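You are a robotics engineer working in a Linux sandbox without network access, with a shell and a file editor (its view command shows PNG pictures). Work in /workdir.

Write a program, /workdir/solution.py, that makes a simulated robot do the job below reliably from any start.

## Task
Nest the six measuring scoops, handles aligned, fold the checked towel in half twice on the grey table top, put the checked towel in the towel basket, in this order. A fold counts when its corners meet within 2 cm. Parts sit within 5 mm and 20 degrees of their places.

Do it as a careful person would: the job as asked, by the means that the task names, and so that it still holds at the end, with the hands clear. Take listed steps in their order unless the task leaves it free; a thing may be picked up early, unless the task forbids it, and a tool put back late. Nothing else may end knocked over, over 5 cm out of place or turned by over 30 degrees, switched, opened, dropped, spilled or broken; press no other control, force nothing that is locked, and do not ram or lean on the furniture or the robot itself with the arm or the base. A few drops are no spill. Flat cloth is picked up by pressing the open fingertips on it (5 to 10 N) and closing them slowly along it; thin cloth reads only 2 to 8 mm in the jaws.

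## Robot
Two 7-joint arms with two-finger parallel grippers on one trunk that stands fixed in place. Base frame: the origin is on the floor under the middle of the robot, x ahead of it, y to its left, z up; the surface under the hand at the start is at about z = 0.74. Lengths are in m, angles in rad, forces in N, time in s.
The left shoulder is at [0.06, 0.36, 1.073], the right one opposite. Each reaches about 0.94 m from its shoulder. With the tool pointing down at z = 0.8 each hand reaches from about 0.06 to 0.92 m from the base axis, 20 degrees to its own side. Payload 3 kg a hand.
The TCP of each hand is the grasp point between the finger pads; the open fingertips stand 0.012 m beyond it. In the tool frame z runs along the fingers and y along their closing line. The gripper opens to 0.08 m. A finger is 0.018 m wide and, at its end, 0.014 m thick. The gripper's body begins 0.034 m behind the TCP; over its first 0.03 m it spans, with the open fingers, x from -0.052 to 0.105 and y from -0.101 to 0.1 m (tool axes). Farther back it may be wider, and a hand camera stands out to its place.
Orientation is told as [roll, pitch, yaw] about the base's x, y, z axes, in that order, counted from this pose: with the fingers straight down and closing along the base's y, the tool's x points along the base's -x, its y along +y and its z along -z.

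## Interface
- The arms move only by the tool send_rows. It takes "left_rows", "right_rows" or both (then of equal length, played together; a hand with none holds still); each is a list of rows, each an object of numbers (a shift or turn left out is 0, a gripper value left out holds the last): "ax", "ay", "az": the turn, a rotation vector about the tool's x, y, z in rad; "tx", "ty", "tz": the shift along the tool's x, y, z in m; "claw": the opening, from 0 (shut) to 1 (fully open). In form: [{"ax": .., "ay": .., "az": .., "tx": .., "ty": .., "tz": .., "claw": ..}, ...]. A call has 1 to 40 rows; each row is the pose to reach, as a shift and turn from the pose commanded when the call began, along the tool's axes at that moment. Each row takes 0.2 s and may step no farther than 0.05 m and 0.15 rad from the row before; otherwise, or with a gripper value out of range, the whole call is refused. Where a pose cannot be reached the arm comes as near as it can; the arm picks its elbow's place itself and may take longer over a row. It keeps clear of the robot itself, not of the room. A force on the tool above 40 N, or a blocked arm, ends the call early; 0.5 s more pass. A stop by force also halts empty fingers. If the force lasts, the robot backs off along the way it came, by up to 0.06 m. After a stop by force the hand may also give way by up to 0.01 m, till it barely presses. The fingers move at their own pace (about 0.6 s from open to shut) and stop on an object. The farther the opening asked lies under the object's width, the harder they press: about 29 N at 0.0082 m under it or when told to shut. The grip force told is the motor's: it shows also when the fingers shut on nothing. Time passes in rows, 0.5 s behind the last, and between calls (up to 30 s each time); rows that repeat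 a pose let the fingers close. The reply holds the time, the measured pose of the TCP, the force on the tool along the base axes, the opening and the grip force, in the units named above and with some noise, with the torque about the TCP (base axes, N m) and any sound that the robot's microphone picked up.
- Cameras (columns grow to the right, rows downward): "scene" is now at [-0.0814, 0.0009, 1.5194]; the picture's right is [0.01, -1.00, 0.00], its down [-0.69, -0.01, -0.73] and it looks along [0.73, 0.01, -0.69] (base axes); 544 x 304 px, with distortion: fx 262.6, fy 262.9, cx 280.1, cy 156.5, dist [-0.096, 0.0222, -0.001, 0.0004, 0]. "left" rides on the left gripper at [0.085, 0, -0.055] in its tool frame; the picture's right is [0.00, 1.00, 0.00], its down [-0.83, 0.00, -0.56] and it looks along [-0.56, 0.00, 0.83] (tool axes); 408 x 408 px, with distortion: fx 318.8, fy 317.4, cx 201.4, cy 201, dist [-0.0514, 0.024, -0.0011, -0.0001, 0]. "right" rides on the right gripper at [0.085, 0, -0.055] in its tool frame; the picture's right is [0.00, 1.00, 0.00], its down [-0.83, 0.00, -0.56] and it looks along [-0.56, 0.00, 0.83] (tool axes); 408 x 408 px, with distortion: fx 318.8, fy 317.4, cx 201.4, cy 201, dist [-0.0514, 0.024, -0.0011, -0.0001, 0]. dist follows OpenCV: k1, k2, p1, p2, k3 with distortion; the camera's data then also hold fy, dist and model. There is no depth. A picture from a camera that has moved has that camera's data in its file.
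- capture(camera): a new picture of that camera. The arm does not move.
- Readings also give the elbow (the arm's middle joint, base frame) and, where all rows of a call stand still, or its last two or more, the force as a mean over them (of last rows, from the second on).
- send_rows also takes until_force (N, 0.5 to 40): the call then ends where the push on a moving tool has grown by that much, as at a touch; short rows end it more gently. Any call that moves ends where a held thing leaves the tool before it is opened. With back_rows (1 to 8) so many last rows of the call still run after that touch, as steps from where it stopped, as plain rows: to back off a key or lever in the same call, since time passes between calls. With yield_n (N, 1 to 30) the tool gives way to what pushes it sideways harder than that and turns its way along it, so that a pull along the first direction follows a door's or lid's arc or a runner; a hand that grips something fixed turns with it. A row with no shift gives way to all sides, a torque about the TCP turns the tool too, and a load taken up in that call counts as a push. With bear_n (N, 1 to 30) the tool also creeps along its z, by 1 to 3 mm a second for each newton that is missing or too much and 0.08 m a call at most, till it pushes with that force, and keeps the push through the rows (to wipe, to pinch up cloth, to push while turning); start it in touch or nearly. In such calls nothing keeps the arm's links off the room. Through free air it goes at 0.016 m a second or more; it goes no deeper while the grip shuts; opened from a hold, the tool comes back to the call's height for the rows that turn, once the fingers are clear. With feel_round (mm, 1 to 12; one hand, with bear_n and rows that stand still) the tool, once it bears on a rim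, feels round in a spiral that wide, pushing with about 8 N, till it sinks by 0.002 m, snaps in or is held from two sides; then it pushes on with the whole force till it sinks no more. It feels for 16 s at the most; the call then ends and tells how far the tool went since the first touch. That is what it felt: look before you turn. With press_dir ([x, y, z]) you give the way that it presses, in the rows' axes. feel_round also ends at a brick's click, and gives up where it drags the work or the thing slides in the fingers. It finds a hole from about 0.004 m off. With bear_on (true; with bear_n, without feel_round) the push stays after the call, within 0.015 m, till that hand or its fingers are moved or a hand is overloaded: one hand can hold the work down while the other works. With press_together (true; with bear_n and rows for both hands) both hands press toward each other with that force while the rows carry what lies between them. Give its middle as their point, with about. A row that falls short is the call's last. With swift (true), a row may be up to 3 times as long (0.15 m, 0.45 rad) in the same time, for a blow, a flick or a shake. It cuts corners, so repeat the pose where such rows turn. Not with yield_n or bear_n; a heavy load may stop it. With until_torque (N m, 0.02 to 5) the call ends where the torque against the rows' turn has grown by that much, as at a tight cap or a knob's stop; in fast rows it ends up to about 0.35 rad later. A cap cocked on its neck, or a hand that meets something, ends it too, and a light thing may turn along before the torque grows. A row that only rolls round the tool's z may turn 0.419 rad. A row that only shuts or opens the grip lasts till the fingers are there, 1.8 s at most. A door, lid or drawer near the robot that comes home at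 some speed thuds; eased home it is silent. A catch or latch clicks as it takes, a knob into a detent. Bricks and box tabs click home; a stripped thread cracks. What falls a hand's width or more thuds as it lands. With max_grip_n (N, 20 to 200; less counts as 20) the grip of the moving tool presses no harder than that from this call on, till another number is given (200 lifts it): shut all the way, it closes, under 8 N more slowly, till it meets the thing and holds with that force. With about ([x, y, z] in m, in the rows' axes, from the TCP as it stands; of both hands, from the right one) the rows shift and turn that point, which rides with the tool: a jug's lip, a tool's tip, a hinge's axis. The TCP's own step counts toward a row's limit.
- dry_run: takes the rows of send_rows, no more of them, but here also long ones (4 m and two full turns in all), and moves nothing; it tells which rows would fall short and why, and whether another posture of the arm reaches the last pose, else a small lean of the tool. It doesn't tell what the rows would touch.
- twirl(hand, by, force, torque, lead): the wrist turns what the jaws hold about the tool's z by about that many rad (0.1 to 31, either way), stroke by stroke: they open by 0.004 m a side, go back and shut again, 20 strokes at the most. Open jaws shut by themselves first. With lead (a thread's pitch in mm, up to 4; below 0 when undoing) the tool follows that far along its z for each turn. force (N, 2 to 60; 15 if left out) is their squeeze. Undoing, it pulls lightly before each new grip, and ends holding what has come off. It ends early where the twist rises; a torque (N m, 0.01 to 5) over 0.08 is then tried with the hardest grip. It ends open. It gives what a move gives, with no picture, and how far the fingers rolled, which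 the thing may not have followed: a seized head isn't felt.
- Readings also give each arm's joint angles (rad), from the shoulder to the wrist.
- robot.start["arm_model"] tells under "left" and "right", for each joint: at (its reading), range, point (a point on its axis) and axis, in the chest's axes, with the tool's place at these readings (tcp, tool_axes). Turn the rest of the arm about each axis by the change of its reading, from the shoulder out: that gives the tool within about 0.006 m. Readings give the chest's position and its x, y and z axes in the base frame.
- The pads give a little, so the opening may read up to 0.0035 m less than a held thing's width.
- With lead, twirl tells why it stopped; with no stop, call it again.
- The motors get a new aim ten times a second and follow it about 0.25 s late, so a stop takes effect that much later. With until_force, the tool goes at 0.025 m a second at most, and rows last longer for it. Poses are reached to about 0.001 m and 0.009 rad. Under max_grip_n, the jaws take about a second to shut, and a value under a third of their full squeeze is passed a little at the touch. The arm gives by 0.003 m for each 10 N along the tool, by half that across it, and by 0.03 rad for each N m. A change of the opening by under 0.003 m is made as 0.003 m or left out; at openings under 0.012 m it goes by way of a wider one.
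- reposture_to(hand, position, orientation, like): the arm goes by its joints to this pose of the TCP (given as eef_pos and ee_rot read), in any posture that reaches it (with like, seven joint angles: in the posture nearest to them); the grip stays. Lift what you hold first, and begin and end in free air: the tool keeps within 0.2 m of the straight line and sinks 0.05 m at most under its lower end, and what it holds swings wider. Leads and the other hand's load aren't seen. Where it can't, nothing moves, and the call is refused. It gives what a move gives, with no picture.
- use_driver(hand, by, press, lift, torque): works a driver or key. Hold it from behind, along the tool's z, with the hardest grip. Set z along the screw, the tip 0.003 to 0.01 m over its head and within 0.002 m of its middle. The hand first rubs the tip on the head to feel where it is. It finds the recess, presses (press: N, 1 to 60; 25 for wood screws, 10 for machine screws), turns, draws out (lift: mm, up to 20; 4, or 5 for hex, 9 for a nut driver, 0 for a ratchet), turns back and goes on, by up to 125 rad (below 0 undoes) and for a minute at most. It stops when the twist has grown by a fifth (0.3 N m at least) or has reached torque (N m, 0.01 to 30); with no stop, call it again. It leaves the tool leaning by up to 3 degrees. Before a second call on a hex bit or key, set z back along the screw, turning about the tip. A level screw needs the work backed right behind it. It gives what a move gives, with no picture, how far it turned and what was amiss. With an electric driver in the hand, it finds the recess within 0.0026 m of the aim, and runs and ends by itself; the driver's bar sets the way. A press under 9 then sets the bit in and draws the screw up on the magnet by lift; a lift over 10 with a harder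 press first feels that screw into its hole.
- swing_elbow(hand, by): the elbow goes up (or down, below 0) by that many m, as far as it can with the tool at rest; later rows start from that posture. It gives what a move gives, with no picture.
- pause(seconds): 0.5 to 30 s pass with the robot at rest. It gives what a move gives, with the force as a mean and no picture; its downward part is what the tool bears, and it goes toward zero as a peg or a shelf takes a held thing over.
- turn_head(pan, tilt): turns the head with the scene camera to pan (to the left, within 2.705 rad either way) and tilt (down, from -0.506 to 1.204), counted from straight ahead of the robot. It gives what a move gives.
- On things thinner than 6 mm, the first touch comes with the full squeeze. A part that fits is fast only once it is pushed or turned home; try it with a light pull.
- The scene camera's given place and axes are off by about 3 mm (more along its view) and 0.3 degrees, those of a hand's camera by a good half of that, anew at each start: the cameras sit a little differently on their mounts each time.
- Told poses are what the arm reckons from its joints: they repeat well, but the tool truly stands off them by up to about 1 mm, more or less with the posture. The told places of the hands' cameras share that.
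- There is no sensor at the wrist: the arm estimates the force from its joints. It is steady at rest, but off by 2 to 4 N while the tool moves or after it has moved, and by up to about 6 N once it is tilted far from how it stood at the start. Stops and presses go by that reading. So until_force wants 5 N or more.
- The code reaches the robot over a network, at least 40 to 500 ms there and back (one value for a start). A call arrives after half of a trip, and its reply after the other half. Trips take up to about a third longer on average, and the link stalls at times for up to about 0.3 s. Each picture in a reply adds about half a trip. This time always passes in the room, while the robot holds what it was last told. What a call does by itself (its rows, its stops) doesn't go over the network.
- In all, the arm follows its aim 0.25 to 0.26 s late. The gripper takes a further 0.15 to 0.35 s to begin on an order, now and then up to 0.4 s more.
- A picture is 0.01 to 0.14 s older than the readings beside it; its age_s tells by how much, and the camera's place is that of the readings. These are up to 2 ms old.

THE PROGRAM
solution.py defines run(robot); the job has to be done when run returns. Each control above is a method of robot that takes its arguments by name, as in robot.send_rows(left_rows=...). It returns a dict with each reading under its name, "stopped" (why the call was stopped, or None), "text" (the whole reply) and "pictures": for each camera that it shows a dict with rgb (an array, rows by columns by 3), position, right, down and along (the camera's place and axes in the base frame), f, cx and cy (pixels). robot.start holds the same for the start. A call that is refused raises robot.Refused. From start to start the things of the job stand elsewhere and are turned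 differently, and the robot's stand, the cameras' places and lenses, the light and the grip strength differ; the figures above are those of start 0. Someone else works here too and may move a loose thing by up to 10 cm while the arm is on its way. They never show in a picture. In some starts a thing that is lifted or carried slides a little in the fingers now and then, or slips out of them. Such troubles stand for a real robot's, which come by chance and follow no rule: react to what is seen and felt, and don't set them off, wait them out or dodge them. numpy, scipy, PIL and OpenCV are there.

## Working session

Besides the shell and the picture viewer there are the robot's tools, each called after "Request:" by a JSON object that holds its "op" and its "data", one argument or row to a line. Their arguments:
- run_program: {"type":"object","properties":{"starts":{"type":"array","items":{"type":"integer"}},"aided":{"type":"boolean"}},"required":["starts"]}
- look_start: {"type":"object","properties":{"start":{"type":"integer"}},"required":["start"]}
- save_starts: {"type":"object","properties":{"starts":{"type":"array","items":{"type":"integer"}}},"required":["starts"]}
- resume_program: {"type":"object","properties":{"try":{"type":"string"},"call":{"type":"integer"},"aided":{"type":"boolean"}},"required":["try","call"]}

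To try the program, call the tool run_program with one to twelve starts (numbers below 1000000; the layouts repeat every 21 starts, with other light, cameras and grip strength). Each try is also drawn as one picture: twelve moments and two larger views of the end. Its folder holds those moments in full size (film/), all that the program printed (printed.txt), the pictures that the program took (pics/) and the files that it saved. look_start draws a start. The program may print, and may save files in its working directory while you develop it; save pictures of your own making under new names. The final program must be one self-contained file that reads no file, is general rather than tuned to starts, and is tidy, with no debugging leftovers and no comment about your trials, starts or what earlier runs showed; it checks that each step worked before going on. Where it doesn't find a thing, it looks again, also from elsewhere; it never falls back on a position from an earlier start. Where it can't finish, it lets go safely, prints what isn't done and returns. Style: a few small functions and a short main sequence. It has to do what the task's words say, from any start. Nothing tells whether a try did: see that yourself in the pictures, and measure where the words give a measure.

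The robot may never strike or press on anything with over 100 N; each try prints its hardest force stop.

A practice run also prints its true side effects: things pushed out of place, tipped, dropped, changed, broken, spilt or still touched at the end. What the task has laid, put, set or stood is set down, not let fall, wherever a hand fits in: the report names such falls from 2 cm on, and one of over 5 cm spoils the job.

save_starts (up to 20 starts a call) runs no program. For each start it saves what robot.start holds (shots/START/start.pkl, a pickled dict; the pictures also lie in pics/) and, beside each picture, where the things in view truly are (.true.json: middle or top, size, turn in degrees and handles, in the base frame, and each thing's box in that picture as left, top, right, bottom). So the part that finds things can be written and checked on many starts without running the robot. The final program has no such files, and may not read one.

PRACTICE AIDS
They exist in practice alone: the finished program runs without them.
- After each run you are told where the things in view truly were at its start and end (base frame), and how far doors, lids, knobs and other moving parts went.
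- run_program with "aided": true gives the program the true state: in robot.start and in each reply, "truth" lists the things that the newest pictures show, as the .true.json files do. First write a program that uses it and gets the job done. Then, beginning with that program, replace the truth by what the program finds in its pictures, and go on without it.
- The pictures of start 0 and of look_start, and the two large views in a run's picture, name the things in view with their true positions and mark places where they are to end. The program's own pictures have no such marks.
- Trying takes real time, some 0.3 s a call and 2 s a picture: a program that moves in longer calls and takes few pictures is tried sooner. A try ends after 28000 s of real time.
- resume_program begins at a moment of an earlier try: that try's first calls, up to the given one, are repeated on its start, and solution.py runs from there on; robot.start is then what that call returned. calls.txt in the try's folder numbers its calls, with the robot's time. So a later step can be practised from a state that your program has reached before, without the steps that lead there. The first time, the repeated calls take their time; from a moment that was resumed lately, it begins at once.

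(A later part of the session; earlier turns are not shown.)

```bash
cd /workdir && cat src/b_see.py
```

```text
# ---------------------------------------------------------------- seeing

def greenness(rgb):
    return np.log(rgb) @ np.float32([-0.5, 1, -0.5])


def warmth(rgb):
    return np.log(rgb) @ np.float32([1, 0, -1])


def likeness(rgb, scoops):
    """From 0 to 1: how strongly each pixel shows the colour of one of these scoops."""
    chroma = rgb @ np.exp(2j * np.pi / 3 * np.arange(3)) / rgb.sum(axis=-1)
    total = np.zeros(chroma.shape)
    for scoop in scoops:
        low, high = np.radians(scoop.hues)
        inside = wrapped(np.angle(chroma), low + np.pi) < high
        total += inside * np.clip(np.abs(chroma) / scoop.chroma - 0.5, 0, 1)
    return ndimage.grey_closing(total, 4)


def morph(mask, operation, size):
    kernel = cv2.getStructuringElement(cv2.MORPH_ELLIPSE, (int(size / PIXEL) | 1,) * 2)
    return cv2.morphologyEx(mask.astype(np.uint8), operation, kernel) > 0


def largest(mask):
    labels, count = ndimage.label(mask)
    return labels == np.bincount(labels[mask], minlength=2)[1:].argmax() + 1 if count else mask


def grid(middle, reach, z):
    """The points of a level patch, PIXEL apart."""
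    axes = [np.arange(m - r, m + r, PIXEL) for m, r in zip(middle, np.broadcast_to(reach, 2))]
    return np.stack(np.broadcast_arrays(axes[0][:, None], axes[1], z), axis=-1)


class View:
    """A picture with its camera's place in the table's frame."""

    def __init__(self, picture, origin):
        self.picture = picture
        self.place = picture["position"] - origin
        self.axes = np.array([picture[key] for key in ("right", "down", "along")])
        self.rgb = cv2.GaussianBlur(np.float32(picture["rgb"]), (0, 0), 0.8) + 4

    def sample(self, image, points, outside=0.0):
        """The values of an image of this camera where it shows these points."""
        picture = self.picture
        x, y, z = np.moveaxis((points - self.place) @ self.axes.T, -1, 0)
        x, y = (np.clip(v / np.maximum(z, 1e-3), -1, 1) for v in (x, y))
        k1, k2, p1, p2, k3 = picture["dist"]
        r2 = x * x + y * y
        scale = 1 + r2 * (k1 + r2 * (k2 + r2 * k3))
        u = picture["cx"] + picture["f"] * (x * scale + 2 * p1 * x * y + p2 * (r2 + 2 * x * x))
        v = picture["cy"] + picture["fy"] * (y * scale + p1 * (r2 + 2 * y * y) + 2 * p2 * x * y)
        return ndimage.map_coordinates(image, [v, u], order=1, cval=outside)

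    def table_grey(self):
        """The colour of the grey top, which is the commonest colour in the upper picture."""
        rgb = cv2.blur(self.rgb, (5, 5))[:len(self.rgb) * 2 // 3].reshape(-1, 3)
        green = greenness(rgb)
        counts, bounds = np.histogram(green, np.arange(-0.3, 0.3, 0.003))
        commonest = bounds[ndimage.gaussian_filter1d(counts, 1.5).argmax()] + 0.0015
        rgb = rgb[np.abs(green - commonest) < 0.008]
        return np.median(rgb / rgb[:, 1:2], axis=0)


def front_edge(view):
    """The x of the longest sharp step in colour across the picture, leaving green things out."""
    points = grid(view.place[:2] - [0.1, 0], (0.12, 0.3), 0.0)[:, ::3]
    steps = 0
    for image in (np.log(view.rgb[..., 1]), 2 * warmth(view.rgb)):
        image = ndimage.median_filter(view.sample(image, points), (13, 3))
        steps = np.hypot(steps, ndimage.gaussian_filter(image, (2, 1), order=(1, 0)))
    green = morph(view.sample(greenness(view.rgb), points) > 0.07, cv2.MORPH_DILATE, 0.005)
    scores = np.where(green, 0, steps / (steps + 0.03)).mean(axis=1)
    return points[scores.argmax(), 0, 0] if scores.max() > 0.3 else None


def cloth_points(view, points):
    """Those of the points that the towel covers: its green stripes with the gaps filled."""
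    green, warm, light = (view.sample(image, points)
                          for image in (greenness(view.rgb), warmth(view.rgb), view.rgb[..., 1]))
    green = np.where((warm > -0.35) & (warm < 0.42), green, 0)
    checks = morph(green > 0.2, cv2.MORPH_OPEN, 0.005)
    green *= np.minimum(1, light / (0.65 * ndimage.maximum_filter(light, 65) + 1))
    stripes = morph(ndimage.uniform_filter(green, 3) > 0.058, cv2.MORPH_OPEN, 0.005)
    stripes = ndimage.binary_propagation(checks, mask=stripes & morph(checks, cv2.MORPH_DILATE, 0.062))
    return points[largest(morph(stripes, cv2.MORPH_CLOSE, 0.045))][:, :2]


def corner(cloth, outward):
    """The cloth's corner that lies outermost along both of the two outward axes."""
    spread = cloth @ np.transpose(outward)
    tip = np.median(spread[np.argsort(spread.sum(axis=1))[-60:]], axis=0)
    close = spread[distance(spread, tip) < 0.025]
    return np.percentile(close, 99, axis=0) @ np.asarray(outward)


def corners_of(cloth, ahead):
    """The cloth's four corners, as seen along that one of its axes which is nearest to ahead."""
    angle = np.radians(cv2.minAreaRect(np.float32(cloth))[2])
    angle += np.round((ahead - angle) / (np.pi / 2)) * np.pi / 2
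    return np.array([corner(cloth, turned(np.diag(signs), angle))
                     for signs in ((-1, 1), (-1, -1), (1, -1), (1, 1))])


def scoop_guess(view, pile):
    """The rough [x, y, z, heading of the handle] of a scoop with those nested in it, or None."""
    scoop, colour = pile[0], likeness(view.rgb, pile)
    points = grid((0.24, 0.33), (0.26, 0.36), RIM_Z)
    depth = ndimage.distance_transform_edt(morph(view.sample(colour, points) > 0.7, cv2.MORPH_CLOSE, 0.007))
    if not 0.6 < depth.max() * PIXEL / scoop.radius < 1.5:
        return None
    cup = points[depth >= depth.max() - 1].mean(axis=0)
    guesses = [np.array([*cup, angle]) for angle in np.arange(-np.pi, np.pi, 0.05)]
    along = np.linspace(scoop.radius + 0.012, scoop.handle_end - 0.006, 12)
    rays = np.stack(np.broadcast_arrays(along[:, None], [-0.017, -0.005, 0.005, 0.017], 0), axis=-1)
    return max(guesses, key=lambda at: (view.sample(colour, on_scoop(rays, at)) @ [-1, 2, 2, -1]).sum())


def on_scoop(points, at):
    return np.concatenate([turned(points[..., :2], at[3]), points[..., 2:]], axis=-1) + at[:3]


def silhouette(view, scoop, at, wall):
    """Points of a scoop's outline in this view, in its own axes, and the way outward from each."""
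    radial = heading(np.linspace(0.6, 2 * np.pi - 0.6, CUP_POINTS)).T
    along = np.linspace(scoop.radius + 0.004, scoop.handle_end - 0.002, 20)
    top = np.vstack([scoop.radius * radial,
                     *([(x, side * HANDLE_WIDTH / 2) for x in along] for side in (1, -1)),
                     [(scoop.handle_end, y) for y in np.linspace(-0.006, 0.006, 8)]])
    outward = np.vstack([radial, [(0, 1)] * 20, [(0, -1)] * 20, [(1, 0)] * 8])
    eye = turned(view.place[:2] - at[:2], -at[3])
    facing = np.sum((eye - top) * outward, axis=1) > TAPER * (view.place[2] - at[2])
    drop = (facing * np.repeat([wall, 0.003], [CUP_POINTS, 48]))[:, None]
    return np.hstack([top - TAPER * drop * outward, -drop]), np.hstack([outward, 0 * drop])


def scoop_fit(view, pile, guess, held=(), wall=CUP_HEIGHT):
    """Fit a scoop's outline. Gives [x, y, z, heading] and how well its visible part matches."""
    outline, outward = (part[:CUP_POINTS if pile[1:] else None] for part in silhouette(view, pile[0], guess, wall))
    colour = likeness(view.rgb, pile)
    colour[ndimage.binary_dilation(likeness(view.rgb, held) > 0.5, iterations=3)] = np.nan

    def contrast(at, band):
        offsets = np.multiply.outer(np.linspace(-band, band, 8), outward)
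        profile = view.sample(colour, on_scoop(outline + offsets, at), np.nan)
        return profile[:4].mean(axis=0) - profile[4:].mean(axis=0)

    def misfit(at, band):
        return 1.5 * (at[3] - guess[3]) ** 2 - np.nansum(contrast(at, band)) / len(outline)

    at = guess
    for band in (0.008, 0.003, 0.0012):
        simplex = at + np.vstack([np.zeros(4), np.diag([1, 1, 2, 15]) * band / 2])
        at = optimize.minimize(misfit, at, (band,), "Nelder-Mead",
                               options={"initial_simplex": simplex, "xatol": 1e-4, "fatol": 1e-3}).x
    cup = contrast(at, 0.003)[:CUP_POINTS]
    return at, np.nansum(cup) / max(np.isfinite(cup).sum(), 0.35 * CUP_POINTS)


def handle_fan(view, nest, aligned):
    """The middle and the width of the angle that the nest's handles cover."""
    angles = aligned + np.arange(-1.3, 1.3, 0.01)
    ring = np.c_[nest[:2] + 0.062 * heading(angles).T, np.full_like(angles, RIM_Z + 2.5 * NEST_STEP)]
    covered = angles[ndimage.binary_opening(view.sample(likeness(view.rgb, SCOOPS), ring) > 0.8, iterations=3)]
    expect(len(covered), "the handles are not in sight")
    return (covered[0] + covered[-1]) / 2, covered[-1] - covered[0]


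def towel_in(view):
    return cloth_points(view, grid((0.22, view.place[1]), (0.29, 0.32), 0.002))


def basket_in(view):
    points = grid((0.26, view.place[1]), (0.25, 0.32), BASKET_RIM_Z)
    tan = view.sample(warmth(view.rgb), points) > 0.45
    return points[largest(morph(tan, cv2.MORPH_OPEN, 0.005))][:, :2]
```

```bash
cd /workdir && cat src/c_act.py; cat dev/x5.py dev/wrap.py dev/mk.sh
```

```text
# ---------------------------------------------------------------- looking round

def park_left(rig, y):
    here, parked = rig.pose("left"), pose((0.1, y), 0.24, 0.5)
    if distance(here, parked) > 0.03:
        rig.move({"left": [shifted(here, z=max(0.0, 0.18 - here[2])), parked]})


def survey(rig, x, y):
    """A picture straight down from high over a place, by the right hand."""
    here = rig.pose("right")
    clear = shifted(here, z=max(0.0, 0.15 - here[2]))
    rig.move({"right": [clear, overhead((x, y), 0.5, np.pi, 0.59)]}, opening=FULL_OPENING)
    return rig.look("right")


def find_table(rig):
    """Put the frame's origin on the table's front edge."""
    rig.move({"left": [pose((0.5, 0.3), 0.3, 0.0)]})
    for x, y in ((0.62, -0.1), (0.55, -0.2), (0.7, -0.3)):
        edge = front_edge(survey(rig, x, y))
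        if edge is not None:
            rig.origin[0] = edge
            return
    raise Trouble("the table's edge is not in sight")


def find_flat(rig, outline_in, y, ahead=0.0):
    """The corners of the towel or of the basket, looked for from over y and then from beside it."""
    for y in (y, y - 0.2, y + 0.2):
        for _ in range(3):
            y = np.clip(y, -0.65, 0.15)
            outline = outline_in(survey(rig, 0.11, y))
            if len(outline) * PIXEL ** 2 < 0.012:
                break
            if np.abs(outline[:, 1] - y).max() < 0.275:
                return corners_of(outline, ahead)
            y = outline[:, 1].mean()
    raise Trouble("it is not in sight")


# ---------------------------------------------------------------- the scoops

def find_pile(rig, pile, seen, hover, held=()):
    """Measure a scoop, with those nested in it, from the pose that hover gives for its place."""
    scoop = pile[0]
    for lookout in (None, (0.3, 0.15), (0.3, 0.45), (0.15, 0.0)):
        if lookout:
            rig.move({"left": [pose((0.07, lookout[0]), 0.32, 0.0, left=lookout[1])]})
            view = rig.look("left")
            seen.update({other: scoop_guess(view, [other]) for other in SCOOPS if seen[other] is None})
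            seen[scoop] = scoop_guess(view, pile)
        for _ in range(3):
            at = seen[scoop]
            if at is None:
                break
            rig.move({"left": [hover(at)]}, 0.03)
            view = rig.look("left")
            guess = at if held else scoop_guess(view, pile)
            found, match = (None, 0) if guess is None else scoop_fit(view, pile, guess, held)
            seen[scoop] = found if match > 0.5 else None
            if match > 0.5:
                found[2] = found[2] if found[2] > RIM_Z + 0.02 else RIM_Z
                if distance(found[:2], at[:2]) < 0.015:
                    return found, view
    raise Trouble(f"the {scoop.name} scoop is nowhere to be seen upright")


def find_nest(rig, count, seen, yaw):
    return find_pile(rig, SCOOPS[:count], seen, lambda at: pose(at[:2], 0.15, yaw))


def in_nest(level, nest, aligned):
    return np.array([*nest[:2], RIM_Z + level * NEST_STEP, aligned])


def pinch(scoop, at, grip, above=0.0):
    """The pose that has a scoop's wall between the fingers. grip: its turn from the handle, and a side."""
    yaw = wrapped(at[3] + grip[0])
    outward = grip[1] * heading(yaw + np.pi / 2)
    wall = at[:2] + (scoop.radius - 0.0025) * outward
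    return placing([0, 0, FINGERTIP], pose(wall, at[2] - 0.015 + above, yaw, *(-TAPER * outward)))


def room_at(point, seen):
    """How far a point lies from the nearest cup or handle."""
    gaps = []
    for scoop, at in seen.items():
        if at is not None:
            x, y = turned(point - at[:2], -at[3])
            gaps += [np.hypot(x, y) - scoop.radius,
                     np.hypot(x - np.clip(x, 0, scoop.handle_end), y) - HANDLE_WIDTH / 2]
    return min(gaps)


def best_grip(scoop, at, aligned, seen):
    """The grip that leaves the outer finger room, and the wrist least turned before and after."""
    def cost(grip):
        before, after = wrapped(np.array([at[3], aligned]) + grip[0])
        finger = at[:2] + (scoop.radius + 0.0145) * grip[1] * heading(before + np.pi / 2)
        return ((before + 0.2) ** 4 + (after - 0.2) ** 4 + 100 * (max(abs(before), abs(after)) > 1.95)
                + finger[0] - 3000 * room_at(finger, seen))

    return min(((turn, side) for turn in np.arange(16) * np.pi / 8 for side in (1, -1)), key=cost)


def holds_wall(rig):
    return 0.002 < rig.width("left") < 0.008


def lower(rig, tool, height):
    """Go over a pose at that height and feel down to it. Tells whether nothing was in the way."""
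    here = rig.pose("left")
    rig.move({"left": [shifted(place, z=height - place[2]) for place in (here, tool)]}, 0.02)
    rig.move({"left": [tool]}, 0.005, until_force=6)
    return rig.pose("left")[2] < tool[2] + 0.008


def insert(rig, level, grip, aligned, seen):
    """Turn the held scoop, carry it over the nest, line it up by sight and lower it."""
    scoop = SCOOPS[level]

    def over(place):
        return pinch(scoop, in_nest(level, place, aligned), grip, 0.06)

    turn = over(seen[scoop])
    rig.move({"left": [shifted(rig.pose("left"), z=turn[2] - rig.pose("left")[2]), turn]}, 0.02)
    nest, view = find_pile(rig, SCOOPS[:level], seen, over, [scoop])
    goal = in_nest(level, nest, aligned)
    expected = goal + (shifted(rig.pose("left"), z=0.06) - over(nest))[:4]
    held, match = scoop_fit(view, [scoop], expected)
    expect(match > 0.45 and holds_wall(rig), "it has slipped")
    aim = goal + (expected - held) * [1, 1, 0, 0]
    aim[:2] -= AIM_OFF * grip[1] * heading(aligned + grip[0] + np.pi / 2)
    expect(lower(rig, pinch(scoop, aim, grip, RELEASE_GAP), turn[2]), "it does not go in")
    seen[scoop] = goal


def add_scoop(rig, level, aligned, seen):
    """Pinch a scoop by its wall and put it into the nest; if it will not go in, put it back."""
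    scoop = SCOOPS[level]
    at, _ = find_pile(rig, [scoop], seen, lambda at: pinch(scoop, at, best_grip(scoop, at, aligned, seen), 0.085))
    grip = best_grip(scoop, at, aligned, seen)
    try:
        rig.move({"left": [pinch(scoop, at, grip, above) for above in (0.085, 0.028)]})
        expect(lower(rig, pinch(scoop, at, grip), rig.pose("left")[2]), "the fingers met something")
        rig.stay(["left"], [0.0], max_grip_n=30)
        expect(holds_wall(rig), "it is not in the jaws")
        insert(rig, level, grip, aligned, seen)
    except Trouble:
        if holds_wall(rig):
            lower(rig, pinch(scoop, at, grip), 0.135)
        raise
    finally:
        rig.stay(["left"], [0.014], max_grip_n=200)
        rig.rise(["left"], 0.04)
        rig.stay(["left"], [PINCH_OPENING])


def is_nested(rig, level, aligned, seen):
    nest, view = find_nest(rig, level + 1, seen, rig.pose("left")[3])
    goal = in_nest(level, nest, aligned)
    at, match = scoop_fit(view, [SCOOPS[level]], goal, wall=NEST_STEP)
    return match > 0.55 and np.all(np.abs(at - goal)[:3] < [0.01, 0.01, 0.015])


def align_handles(rig, aligned, seen):
    """Where the handles fan out, squeeze them together between the fingers."""
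    for _ in range(3):
        nest, view = find_nest(rig, len(SCOOPS), seen, wrapped(aligned, -1))
        aligned, width = handle_fan(view, nest, aligned)
        if width < 0.62:
            return
        around = pose(nest[:2] + 0.064 * heading(aligned), RIM_Z + FINGERTIP - 0.006, wrapped(aligned, -1))
        rig.stay(["left"], [min(0.06 * width + 0.015, FULL_OPENING)])
        if lower(rig, around, 0.095):
            rig.stay(["left"], [0.0], max_grip_n=20)
            rig.stay(["left"], [0.03], max_grip_n=200)
        rig.rise(["left"], 0.05)
    raise Trouble("could not align the handles")


def nest_scoops(rig):
    seen = dict.fromkeys(SCOOPS)
    rig.move({"right": [pose((0.0, -0.3), 0.3, np.pi)]})
    rig.stay(["left"], [PINCH_OPENING])
    aligned = find_nest(rig, 1, seen, 0.0)[0][3]
    for level in range(1, len(SCOOPS)):
        persist(rig, f"nest the {SCOOPS[level].name} scoop", add_scoop, is_nested, level, aligned, seen)
    align_handles(rig, aligned, seen)


# ---------------------------------------------------------------- the towel

class Towel:
    """Where the towel's corners lie, and the y of the lane beside the basket in which it is folded."""

    def __init__(self, rig):
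        park_left(rig, 0.3)
        self.rig, self.corners = rig, find_flat(rig, towel_in, -0.05)
        middle = self.corners[:, 1].mean()
        basket = find_flat(rig, basket_in, middle - 0.38)
        self.lane = np.clip(basket[:, 1].max() + 0.267, middle - 0.035, middle + 0.035)

    def find(self):
        park_left(self.rig, self.lane + 0.38)
        self.corners = find_flat(self.rig, towel_in, self.corners[:, 1].mean(), own_heading(self.corners))
        return self.corners

    def has_size(self, folds):
        """Whether it had, when last seen, the size that so many folds leave."""
        sides = np.sort(distance(self.corners, np.roll(self.corners, 1, axis=0)))
        return np.all(np.abs(sides - np.repeat(TOWEL_SIDES[folds], 2)) < 0.025)


def own_heading(corners):
    return azimuth(corners[2] + corners[3] - corners[0] - corners[1])


def slide(rig, corners, goal):
    """Press on the towel and slide it to goal: a wide one with both hands, a long one by its front."""
    turn = wrapped(own_heading(goal) - own_heading(corners))
    opening, yaw = FULL_OPENING, np.pi - max(turn, 0.0)
    if distance(corners[0], corners[1]) > 0.3:
        opening, yaw = 0.04, own_heading(corners)
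        presses = {"left": ([0.69, 0.07, 0.02, 0.22], yaw + 1.3), "right": ([0.07, 0.69, 0.22, 0.02], yaw - 1.3)}
    elif distance(corners[1], corners[2]) > 0.3 and abs(turn) < 0.2:
        presses = {"right": ([0.41, 0.41, 0.09, 0.09], yaw)}
    else:
        presses = {"right": ([0.25] * 4, yaw)}
    starts = {hand: pose(share @ corners, 0.023, yaw) for hand, (share, yaw) in presses.items()}
    rig.move({hand: [shifted(start, z=0.1), start] for hand, start in starts.items()}, opening=opening)
    rig.stay(presses, [opening] * 6, bear_n=7)
    rig.move({hand: [pose(share @ goal, rig.pose(hand)[2], yaw + turn)]
              for hand, (share, yaw) in presses.items()}, 0.008, bear_n=7)
    rig.rise(presses, 0.06)


def bring_to_edge(rig, towel, aim, target, slack):
    """Slide the towel until aim tells of a point at target and a turn of 0. slack: in x and in turn."""
    for _ in range(6):
        anchor, turn = aim(towel.corners)
        if np.all(np.abs([*(anchor - target), turn]) < [slack[0], 0.02, slack[1]]):
            return towel.corners
        start = towel.corners
        towel.corners = turned(start - anchor, -turn) + target + [0.04 * (abs(turn) > 0.5), 0]
        slide(rig, start, towel.corners)
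        towel.find()
    raise Trouble("it will not lie at the table's edge")


def see_corner(rig, hand, near, outward, beyond=-np.inf):
    """A corner of the towel from close by, leaving out what lies before x = beyond."""
    points = grid(near - 0.01 * np.array(outward), 0.065, 0.002)
    cloth = cloth_points(rig.look(hand), points[points[:, 0, 0] > beyond])
    found = corner(cloth, np.diag(outward)) if len(cloth) > 300 else None
    return found if found is not None and distance(found, near) < 0.05 else None


def holds_cloth(rig, hand):
    return 0.0009 < rig.width(hand) < 0.012


def check_cloth(rig, hands):
    for hand in hands:
        expect(holds_cloth(rig, hand), f"it is not in the {hand} hand")


def grip_flap(rig, flaps):
    """Take what sticks out over the table's edge by its faces: one finger rises under it."""
    def finger_at(flap, x, z, opening=FULL_OPENING):
        return placing([0, np.sign(flap[3]) * opening / 2, FINGERTIP], pose((x, flap[1]), z, *flap[3:]))

    def paths(flap):
        low = max(0.007 - FULL_OPENING * np.sin(flap[4]), -0.03)
        under, edge = max(flap[0] + 0.005, -0.012), -0.004 - 0.008 * abs(np.cos(flap[3]))
        behind = flap[0] - 0.011
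        arc = ((0.1, 0.22), (0.23, 0.43), (0.39, 0.62), (0.57, 0.78), (0.78, 0.91), (1.0, 1.0))
        return ([finger_at(flap, behind, 0.03)],
                [finger_at(flap, behind, low), finger_at(flap, under, low)],
                [finger_at(flap, under + a * (edge - under), low + b * (0.004 - low)) for a, b in arc],
                [finger_at(flap, edge, 0.004, max(opening + 0.005, 0.012)) for opening in closing])

    closing = [*np.arange(0.075, 0.014, -0.005), 0.0, 0.0, 0.0, 0.0]
    approach, dive, rise, shut = (dict(zip(flaps, stage)) for stage in zip(*map(paths, flaps.values())))
    rig.move(approach, opening=FULL_OPENING)
    rig.move(dive, 0.015)
    rig.play(rise, [FULL_OPENING] * 6)
    rig.play(shut, closing)
    check_cloth(rig, flaps)
    rig.rise(flaps, 0.025)


def take_near_edge(rig, corners, flaps, watched):
    """Look at the near corners and grip the flaps. Gives how far they lay to the left."""
    rig.move({hand: [pose((0.008, flap[1]), 0.13, flap[3], 0.0, flap[5])] for hand, flap in flaps.items()},
             opening=FULL_OPENING)
    found = [see_corner(rig, hand, corners[k], (-1, SIDE[hand])) for hand, k in watched.items()]
    expect(all(place is not None for place in found), "it has been moved")
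    off = np.mean(found - corners[list(watched.values())], axis=0)
    expect(np.linalg.norm(off) < 0.015, "it has been moved")
    grip_flap(rig, {hand: shifted(flap, y=off[1]) for hand, flap in flaps.items()})
    return off[1]


def fingertips(flaps, x, aside, z, lean=0.0):
    """The poses that hold the flaps taut, with the fingertips at x (one for both, or each its own)."""
    return {hand: placing([0, 0, FINGERTIP], pose((own_x, flap[1] + aside + SIDE[hand] * 0.0015),
                                                  z, flap[3], lean, flap[5]))
            for (hand, flap), own_x in zip(flaps.items(), np.broadcast_to(x, 2))}


def carry(rig, flaps, step, *stops):
    rig.move({hand: [fingertips(flaps, *stop)[hand] for stop in stops] for hand in flaps}, step)
    check_cloth(rig, flaps)


def withdraw(rig, hands):
    rig.rise(hands, 0.05)
    rig.move({hand: [shifted(rig.pose(hand), -0.06 * (rig.pose(hand)[0] > 0.1), SIDE[hand] * 0.03, 0.09)]
              for hand in hands})


def fold_over(rig, towel, flaps, watched, fold):
    """Lay the near edge on the far one. watched names the near corner that a hand's camera follows."""
    corners = towel.corners
    off = take_near_edge(rig, corners, flaps, watched)
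    far = {hand: np.array([fold.far_x, corners[3 - k, 1] + off]) for hand, k in watched.items()}

    def landing():
        xs, ys = np.transpose(list(far.values()))
        return xs - fold.fall, ys.mean() - corners[list(watched.values()), 1].mean() + fold.skew

    x, aside = landing()
    radius = distance(corners[1], corners[2]) / 2 - 0.032
    carry(rig, flaps, 0.02, (fold.draw_x, off, fold.draw_z))
    carry(rig, flaps, 0.015, *((x - back * radius, aside, up * radius) for back, up in FOLD_ARC),
          (x - 0.05, aside, 0.47 * radius))
    for hand, place in far.items():
        found = see_corner(rig, hand, place, (1, SIDE[hand]), x.min() - 0.03)
        far[hand] = place if found is None else found
    x, aside = landing()
    carry(rig, flaps, 0.008, (x - 0.045, aside, 0.45 * radius), (x - 0.018, aside, LAY_Z + 0.11 * radius, LAY_LEAN),
          (x, aside, LAY_Z, LAY_LEAN))
    openings = np.arange(0.012, 0.05, 0.006)
    rig.play({hand: [fingertips(flaps, x + opening / 2, aside, LAY_Z, LAY_LEAN)[hand] for opening in openings]
              for hand in flaps}, openings)
    towel.corners = np.roll(corners, -1, axis=0)
    withdraw(rig, flaps)


def fold_first(rig, towel):
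    def aim(corners):
        return corners[:2].mean(axis=0), azimuth(corners[0] - corners[1]) - np.pi / 2

    expect(distance(*towel.corners[1:3]) > 0.25 < distance(*towel.corners[:2]), "it does not lie open")
    corners = bring_to_edge(rig, towel, aim, (-0.013, towel.lane), (0.003, 0.012))
    flaps = {"left": pose(corners[0] - [0, 0.015], 0, 1.5, 0.36),
             "right": pose(corners[1] + [0, 0.015], 0, -1.5, 0.36)}
    fold_over(rig, towel, flaps, {"left": 0, "right": 1}, FIRST_FOLD)


def fold_second(rig, towel):
    def aim(corners):
        return corners[:2].mean(axis=0), azimuth(corners[2] - corners[1])

    expect(distance(*towel.corners[1:3]) > 0.35, "it no longer lies as a strip")
    middle = np.clip(0.0, towel.lane - 0.08, towel.lane + 0.06)
    corners = bring_to_edge(rig, towel, aim, (-0.016, middle), (0.004, 0.05))
    flaps = {"left": pose((corners[0, 0], corners[1, 1] + 0.137), 0, -np.pi / 2, 0.36, -0.15),
             "right": pose(corners[1] + [0, 0.017], 0, np.pi / 2, 0.36, 0.15)}
    fold_over(rig, towel, flaps, {"right": 1}, SECOND_FOLD)


def is_folded_once(rig, towel):
    towel.find()
    return towel.has_size(1)


def is_folded_twice(rig, towel):
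    towel.find()
    return towel.has_size(2)


def lay_in_basket(rig, towel):
    """Lift the folded towel by its four corners and lay it along the basket's diagonal."""
    slant = -0.4

    def aim(corners):
        return corners[1], wrapped(azimuth(corners[3] - corners[1]) - slant)

    expect(towel.has_size(2) and towel.corners[:, 1].mean() > towel.lane - 0.2, "it has left the top")
    corners = bring_to_edge(rig, towel, aim, (-0.032, towel.lane + 0.06), (0.006, 0.1))
    basket = find_flat(rig, basket_in, towel.lane - 0.39)
    rig.move({"right": [pose((0.008, corners[1, 1]), 0.2, np.pi / 2 + slant)]})
    grip_flap(rig, {"right": pose(corners[1] - [0, 0.013], 0, np.pi / 2 + slant, *(0.9 * heading(slant)))})
    length = distance(corners[1], corners[3]) - 0.028
    rig.move({"right": [pose(corners[1] + 0.06 * heading(slant), length + 0.07, np.pi / 2 + slant)]}, 0.02)
    check_cloth(rig, ["right"])
    angle = own_heading(basket) - 0.645
    end, along = basket.mean(axis=0) - 0.085 * heading(angle), heading(angle)

    def at(back, z, lean=0.2 * along):
        return pose(end + back * along, z, np.pi / 2 + angle, *lean)

    rig.move({"right": [at(length - 0.02, length + 0.07, (0.2, 0))]}, 0.02)
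    rig.stay(["right"], [None] * 4)
    check_cloth(rig, ["right"])
    rig.move({"right": [at(length - 0.02, length, (0.2, 0)), at(0.42 * length + 0.02, 0.62 * length),
                        at(0.02, 0.074), at(0.0, 0.03)]}, 0.015)
    rig.move({"right": [at(-0.015, 0.03)]}, 0.003, opening=0.044)
    towel.corners = basket
    rig.move({"right": [at(-0.015, 0.08)]}, 0.008)


def is_in_basket(rig, towel):
    basket = np.float32(find_flat(rig, basket_in, towel.lane - 0.39))
    return all(cv2.pointPolygonTest(basket, place.tolist(), False) > 0 for place in towel.find())


def put_towel_away(rig):
    towel = Towel(rig)
    persist(rig, "fold the towel once", fold_first, is_folded_once, towel)
    persist(rig, "fold the towel again", fold_second, is_folded_twice, towel)
    persist(rig, "lay the towel in its basket", lay_in_basket, is_in_basket, towel)


# ---------------------------------------------------------------- the job

def let_go(rig):
    """Lower what the shut hands still hold onto the top, open them and lift them clear."""
    shut = {hand: rig.pose(hand) for hand in HANDS if rig.width(hand) < 0.012}
    if not shut:
        return
    try:
        if any(holds_cloth(rig, hand) and tool[2] > 0.04 for hand, tool in shut.items()):
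            rig.move({hand: [pose((max(tool[0], 0.08), tool[1]), z, tool[3], 0.0, tool[5]) for z in (tool[2], 0.065)]
                      for hand, tool in shut.items()}, 0.02)
    finally:
        rig.stay(shut, [0.05])
    withdraw(rig, shut)


def persist(rig, task, attempt, has_worked, *arguments):
    """Attempt a task until it is seen to have worked."""
    for _ in range(4):
        try:
            attempt(rig, *arguments)
        except Trouble as trouble:
            print(f"Trying to {task}: {trouble}.")
            let_go(rig)
        if has_worked(rig, *arguments):
            return
    raise Trouble(f"could not {task}")


def succeeds(rig, task, step):
    try:
        step(rig)
        return True
    except Trouble as trouble:
        print(f"Not done: {task} ({trouble}).")
        return False


def run(robot):
    rig = Rig(robot)
    if succeeds(rig, "the whole job", find_table):
        succeeds(rig, "nesting the scoops", nest_scoops)
        succeeds(rig, "folding the towel and putting it in its basket", put_towel_away)

_run0 = run
def run(robot):
    global RELEASE_GAP, AIM_OFF
    RELEASE_GAP, AIM_OFF = [(0.0165, 0.0), (0.013, 0.002), (0.0165, 0.002)][start_no() % 3]
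    _run0(robot)


# ======== development wrapper ========
import builtins, pickle, inspect, traceback
np.set_printoptions(precision=4, suppress=True, linewidth=200)
def log(*a):
    with open('log.txt','a') as f: builtins.print(*a,file=f)
def print(*a): log('PRINT',*a); builtins.print(*a)
def mm(c): return np.round(np.array(c)*1000).astype(int).tolist()
class Spy:
    def __init__(s,robot):
        s.r=robot; s.start=robot.start; s.Refused=robot.Refused; s.n=0; s.k=0; s.truth={}; s.note(robot.start); s.t=0
    def note(s,r):
        for t in r.get('truth',[]) or []:
            if 'centre' in t: s.truth[t['name'].split()[0]]=t
    def where(s):
        return '>'.join(f.function for f in inspect.stack(0)[::-1] if f.function not in ('run','_run','where','call','move','play','stay','rise','look','w','persist','succeeds','put_towel_away','find','__init__','<listcomp>','<dictcomp>') and f.filename==__file__)
    def __getattr__(s,name):
        def call(**kw):
            r=getattr(s.r,name)(**kw); s.k+=1; wh=s.where()
            if name=='capture':
                s.n+=1; s.note(r); r2=dict(r); r2['origin']=RIG[0].origin.copy(); r2['grey']=dict(RIG[0].grey); r2['where']=wh
                with open('v%02d_%s_%s.pkl'%(s.n,kw['camera'][0],wh.split('>')[-1]),'wb') as f: pickle.dump(r2,f)
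            else:
                s.t=r['clock']
                with open('arm.txt','a') as f: builtins.print(s.k,'%.1f'%r['clock'],wh,*[np.round(r[h+k],3 if k in('_eef_pos',) else 4 if 'width' in k else 2).tolist() for h in HANDS for k in ('_eef_pos','_ee_rot','_grip_width','_force','_elbow')],file=f)
                if r.get('stopped'): log('  STOP',s.k,wh,r['stopped'][:90])
                odd=[l for l in r['text'].splitlines() if any(w in l for w in ('reach','other arm','thud','sound'))]
                if odd: log('  NOTE',s.k,wh,' | '.join(odd)[:260])
            return r
        return call
RIG=[]
def traced(name,show):
    f=globals()[name]
    def w(*a,**k):
        out=f(*a,**k)
        try: show(out,*a,**k)
        except Exception: log(traceback.format_exc())
        return out
    w.__name__=name; globals()[name]=w
def T(name): return RIG[0].robot.truth.get(name)
def tcorn():
    t=T('checked'); return None if t is None or 'own_corners' not in t else np.array(t['own_corners'])-RIG[0].origin*[0,0,1]-[0.5125,0,0]
def show_fit(out,view,pile,guess,*a,**k):
    scoop=pile[0]; t=T(scoop.name); at,q=out; caller=[f.function for f in inspect.stack(0)[2:] if f.function[0]!='<' and f.function!='find_pile'][0]; e=''
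    if t:
        a=np.radians(t['yaw']); tr=np.r_[np.array(t['centre'][:2])-RIG[0].origin[:2]-(scoop.handle_end-scoop.radius)/2*heading(a),t['foot_top_z'][1]-0.74,a]
        e='err %s %.0f tilt %s'%(mm((at-tr)[:3]),np.degrees(wrapped(at[3]-tr[3])),t['tilt'])
    log('    fit',RIG[0].robot.n,caller,scoop.name,mm(at[:3]),'%.0f q%.2f'%(np.degrees(at[3]),q),e)
def show_flat(out,rig,outline_in,*a):
    c=tcorn(); e=''
    if c is not None and outline_in is towel_in: e='true %s top %s'%(mm(c),T('checked')['top_z'])
    log('  flat',rig.robot.n,'t=%.0f'%rig.robot.t,outline_in.__name__,mm(out),mm(distance(out,np.roll(out,1,0))),e)
def show_corner(out,rig,hand,near,*a):
    c=tcorn(); log('  corner',rig.robot.n,hand,out if out is None else mm(out),'expected',mm(near),'' if c is None else mm(c))
def show_step(name):
    return lambda out,rig,*a,**k: log('DONE',name,'call',rig.robot.k,'t=%.0f'%rig.robot.t,out if out is not None else '', 'w',rig.width('left'),rig.width('right'))
def struth(rig,s):
    t=T(s.name); a=np.radians(t['yaw']); return np.r_[np.array(t['centre'][:2])-rig.origin[:2]-(s.handle_end-s.radius)/2*heading(a),t['foot_top_z'][1]-0.74,a]
def show_nested(out,rig,level,*a):
    if T('teal'): log('  NESTED',out,level,[(*mm((struth(rig,s)-struth(rig,SCOOPS[0]))[:3]),int(T(s.name)['yaw']-T('teal')['yaw'])) for s in SCOOPS[1:level+1] if T(s.name)])
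    else: log('  NESTED',out,level)
traced('is_nested',show_nested)
traced('handle_fan',lambda o,*a: (log('  fan',np.round(o,2)),show_nested('fan',RIG[0],5)))
traced('scoop_fit',show_fit); traced('find_flat',show_flat); traced('see_corner',show_corner)
traced('find_table',lambda o,rig: log('edge',rig.origin[0]))
for _n in ('nest_scoops','fold_first','fold_second','lay_in_basket','grip_flap','towel_lane'):
    if _n in globals(): traced(_n,show_step(_n))
traced('check_cloth',lambda o,rig,hands: log('  widths',[rig.width(h) for h in hands]))
_init=Rig.__init__
def _i(s,robot): _init(s,robot); RIG[:]=[s]
Rig.__init__=_i
_run=run
def run(robot):
    _run(Spy(robot))
#!/bin/bash
# mk.sh [extra files]: builds the development solution.py
cd /workdir; cat src/a_rig.py src/b_see.py src/c_act.py "$@" dev/wrap.py > solution.py; python3 -m py_compile solution.py && python3 -m pyflakes solution.py 2>/dev/null
```

```bash
cd /workdir && dev/mk.sh dev/xc.py dev/x5.py; cat dev/xc.py; python3 dev/mock.py 2>&1 | tail -5; cat dev/tl.py
```

```text
import os, re
def start_no():
    m = re.search(r'start(\d+)', os.getcwd())
    return int(m.group(1)) if m else 0

def peek(rig, tag, hand='right'):
    rig.look(hand)
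    c = tcorn()
    tip = [rig.pose(h)[:3] + tool_axes(rig.pose(h)) @ [0, 0, FINGERTIP] for h in HANDS]
    if c is not None:
        log('   ', tag, rig.robot.n, 'tips', mm(tip), 'rel', mm(c[:2] - tip), 'err', mm(c[0] - c[3]), mm(c[1] - c[2]), 'far', mm(c[[3, 2], :2]), 'top', T('checked')['top_z'])

def prelude(rig):
    find_table(rig)
    rig.move({"left": [pose((0.04, 0.33), 0.3, 0.0)]})
    rig.look('left')
    return towel_lane(rig)

def coda(rig):
    try:
        rig.robot.turn_head(pan=-2.0, tilt=-0.5)
    except Exception as e:
        pass
ok 152 calls 351.0000000000001 s
"""tl.py run : towel errors by stage from the logs (corners relative to c2)"""
import sys,re,glob,numpy as np
for d in sorted(glob.glob('/workdir/runs/%s_start*'%sys.argv[1]),key=lambda s:int(s.split('start')[1])):
    out=[];stage=None;last=None;w=[]
    try: L=open(d+'/log.txt').read().splitlines()
    except: continue
    def sp(c): return int(round(np.linalg.norm(c[:,None]-c[None],axis=-1).max()))
    for l in L:
        if l.startswith('PRINT'): out.append(l[6:90])
        if l.startswith('DONE'): 
            n=l.split()[1]
            if n in('fold_first','fold_second','lay_in_basket'): stage=n
            if n=='grip_flap': w.append(l.split(' w ')[1])
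        m=re.search(r'towel_in .* true (\[\[.*\]\])',l)
        if m:
            c=np.array(eval(m.group(1))); last=c
            if stage=='fold_first': out.append('F1 %s %s'%((c[0]-c[3])[:2].tolist(),(c[1]-c[2])[:2].tolist()))
            if stage=='fold_second': out.append('F2 %d %s'%(sp(c),(c-c[2])[[0,1,3],:2].tolist()))
            if stage=='lay_in_basket': out.append('END %d %s'%(sp(c),(c-c[2])[[0,1,3]].tolist()))
            stage=None
    print(d.split('start')[1],' | '.join(out).replace(', ',','))
```

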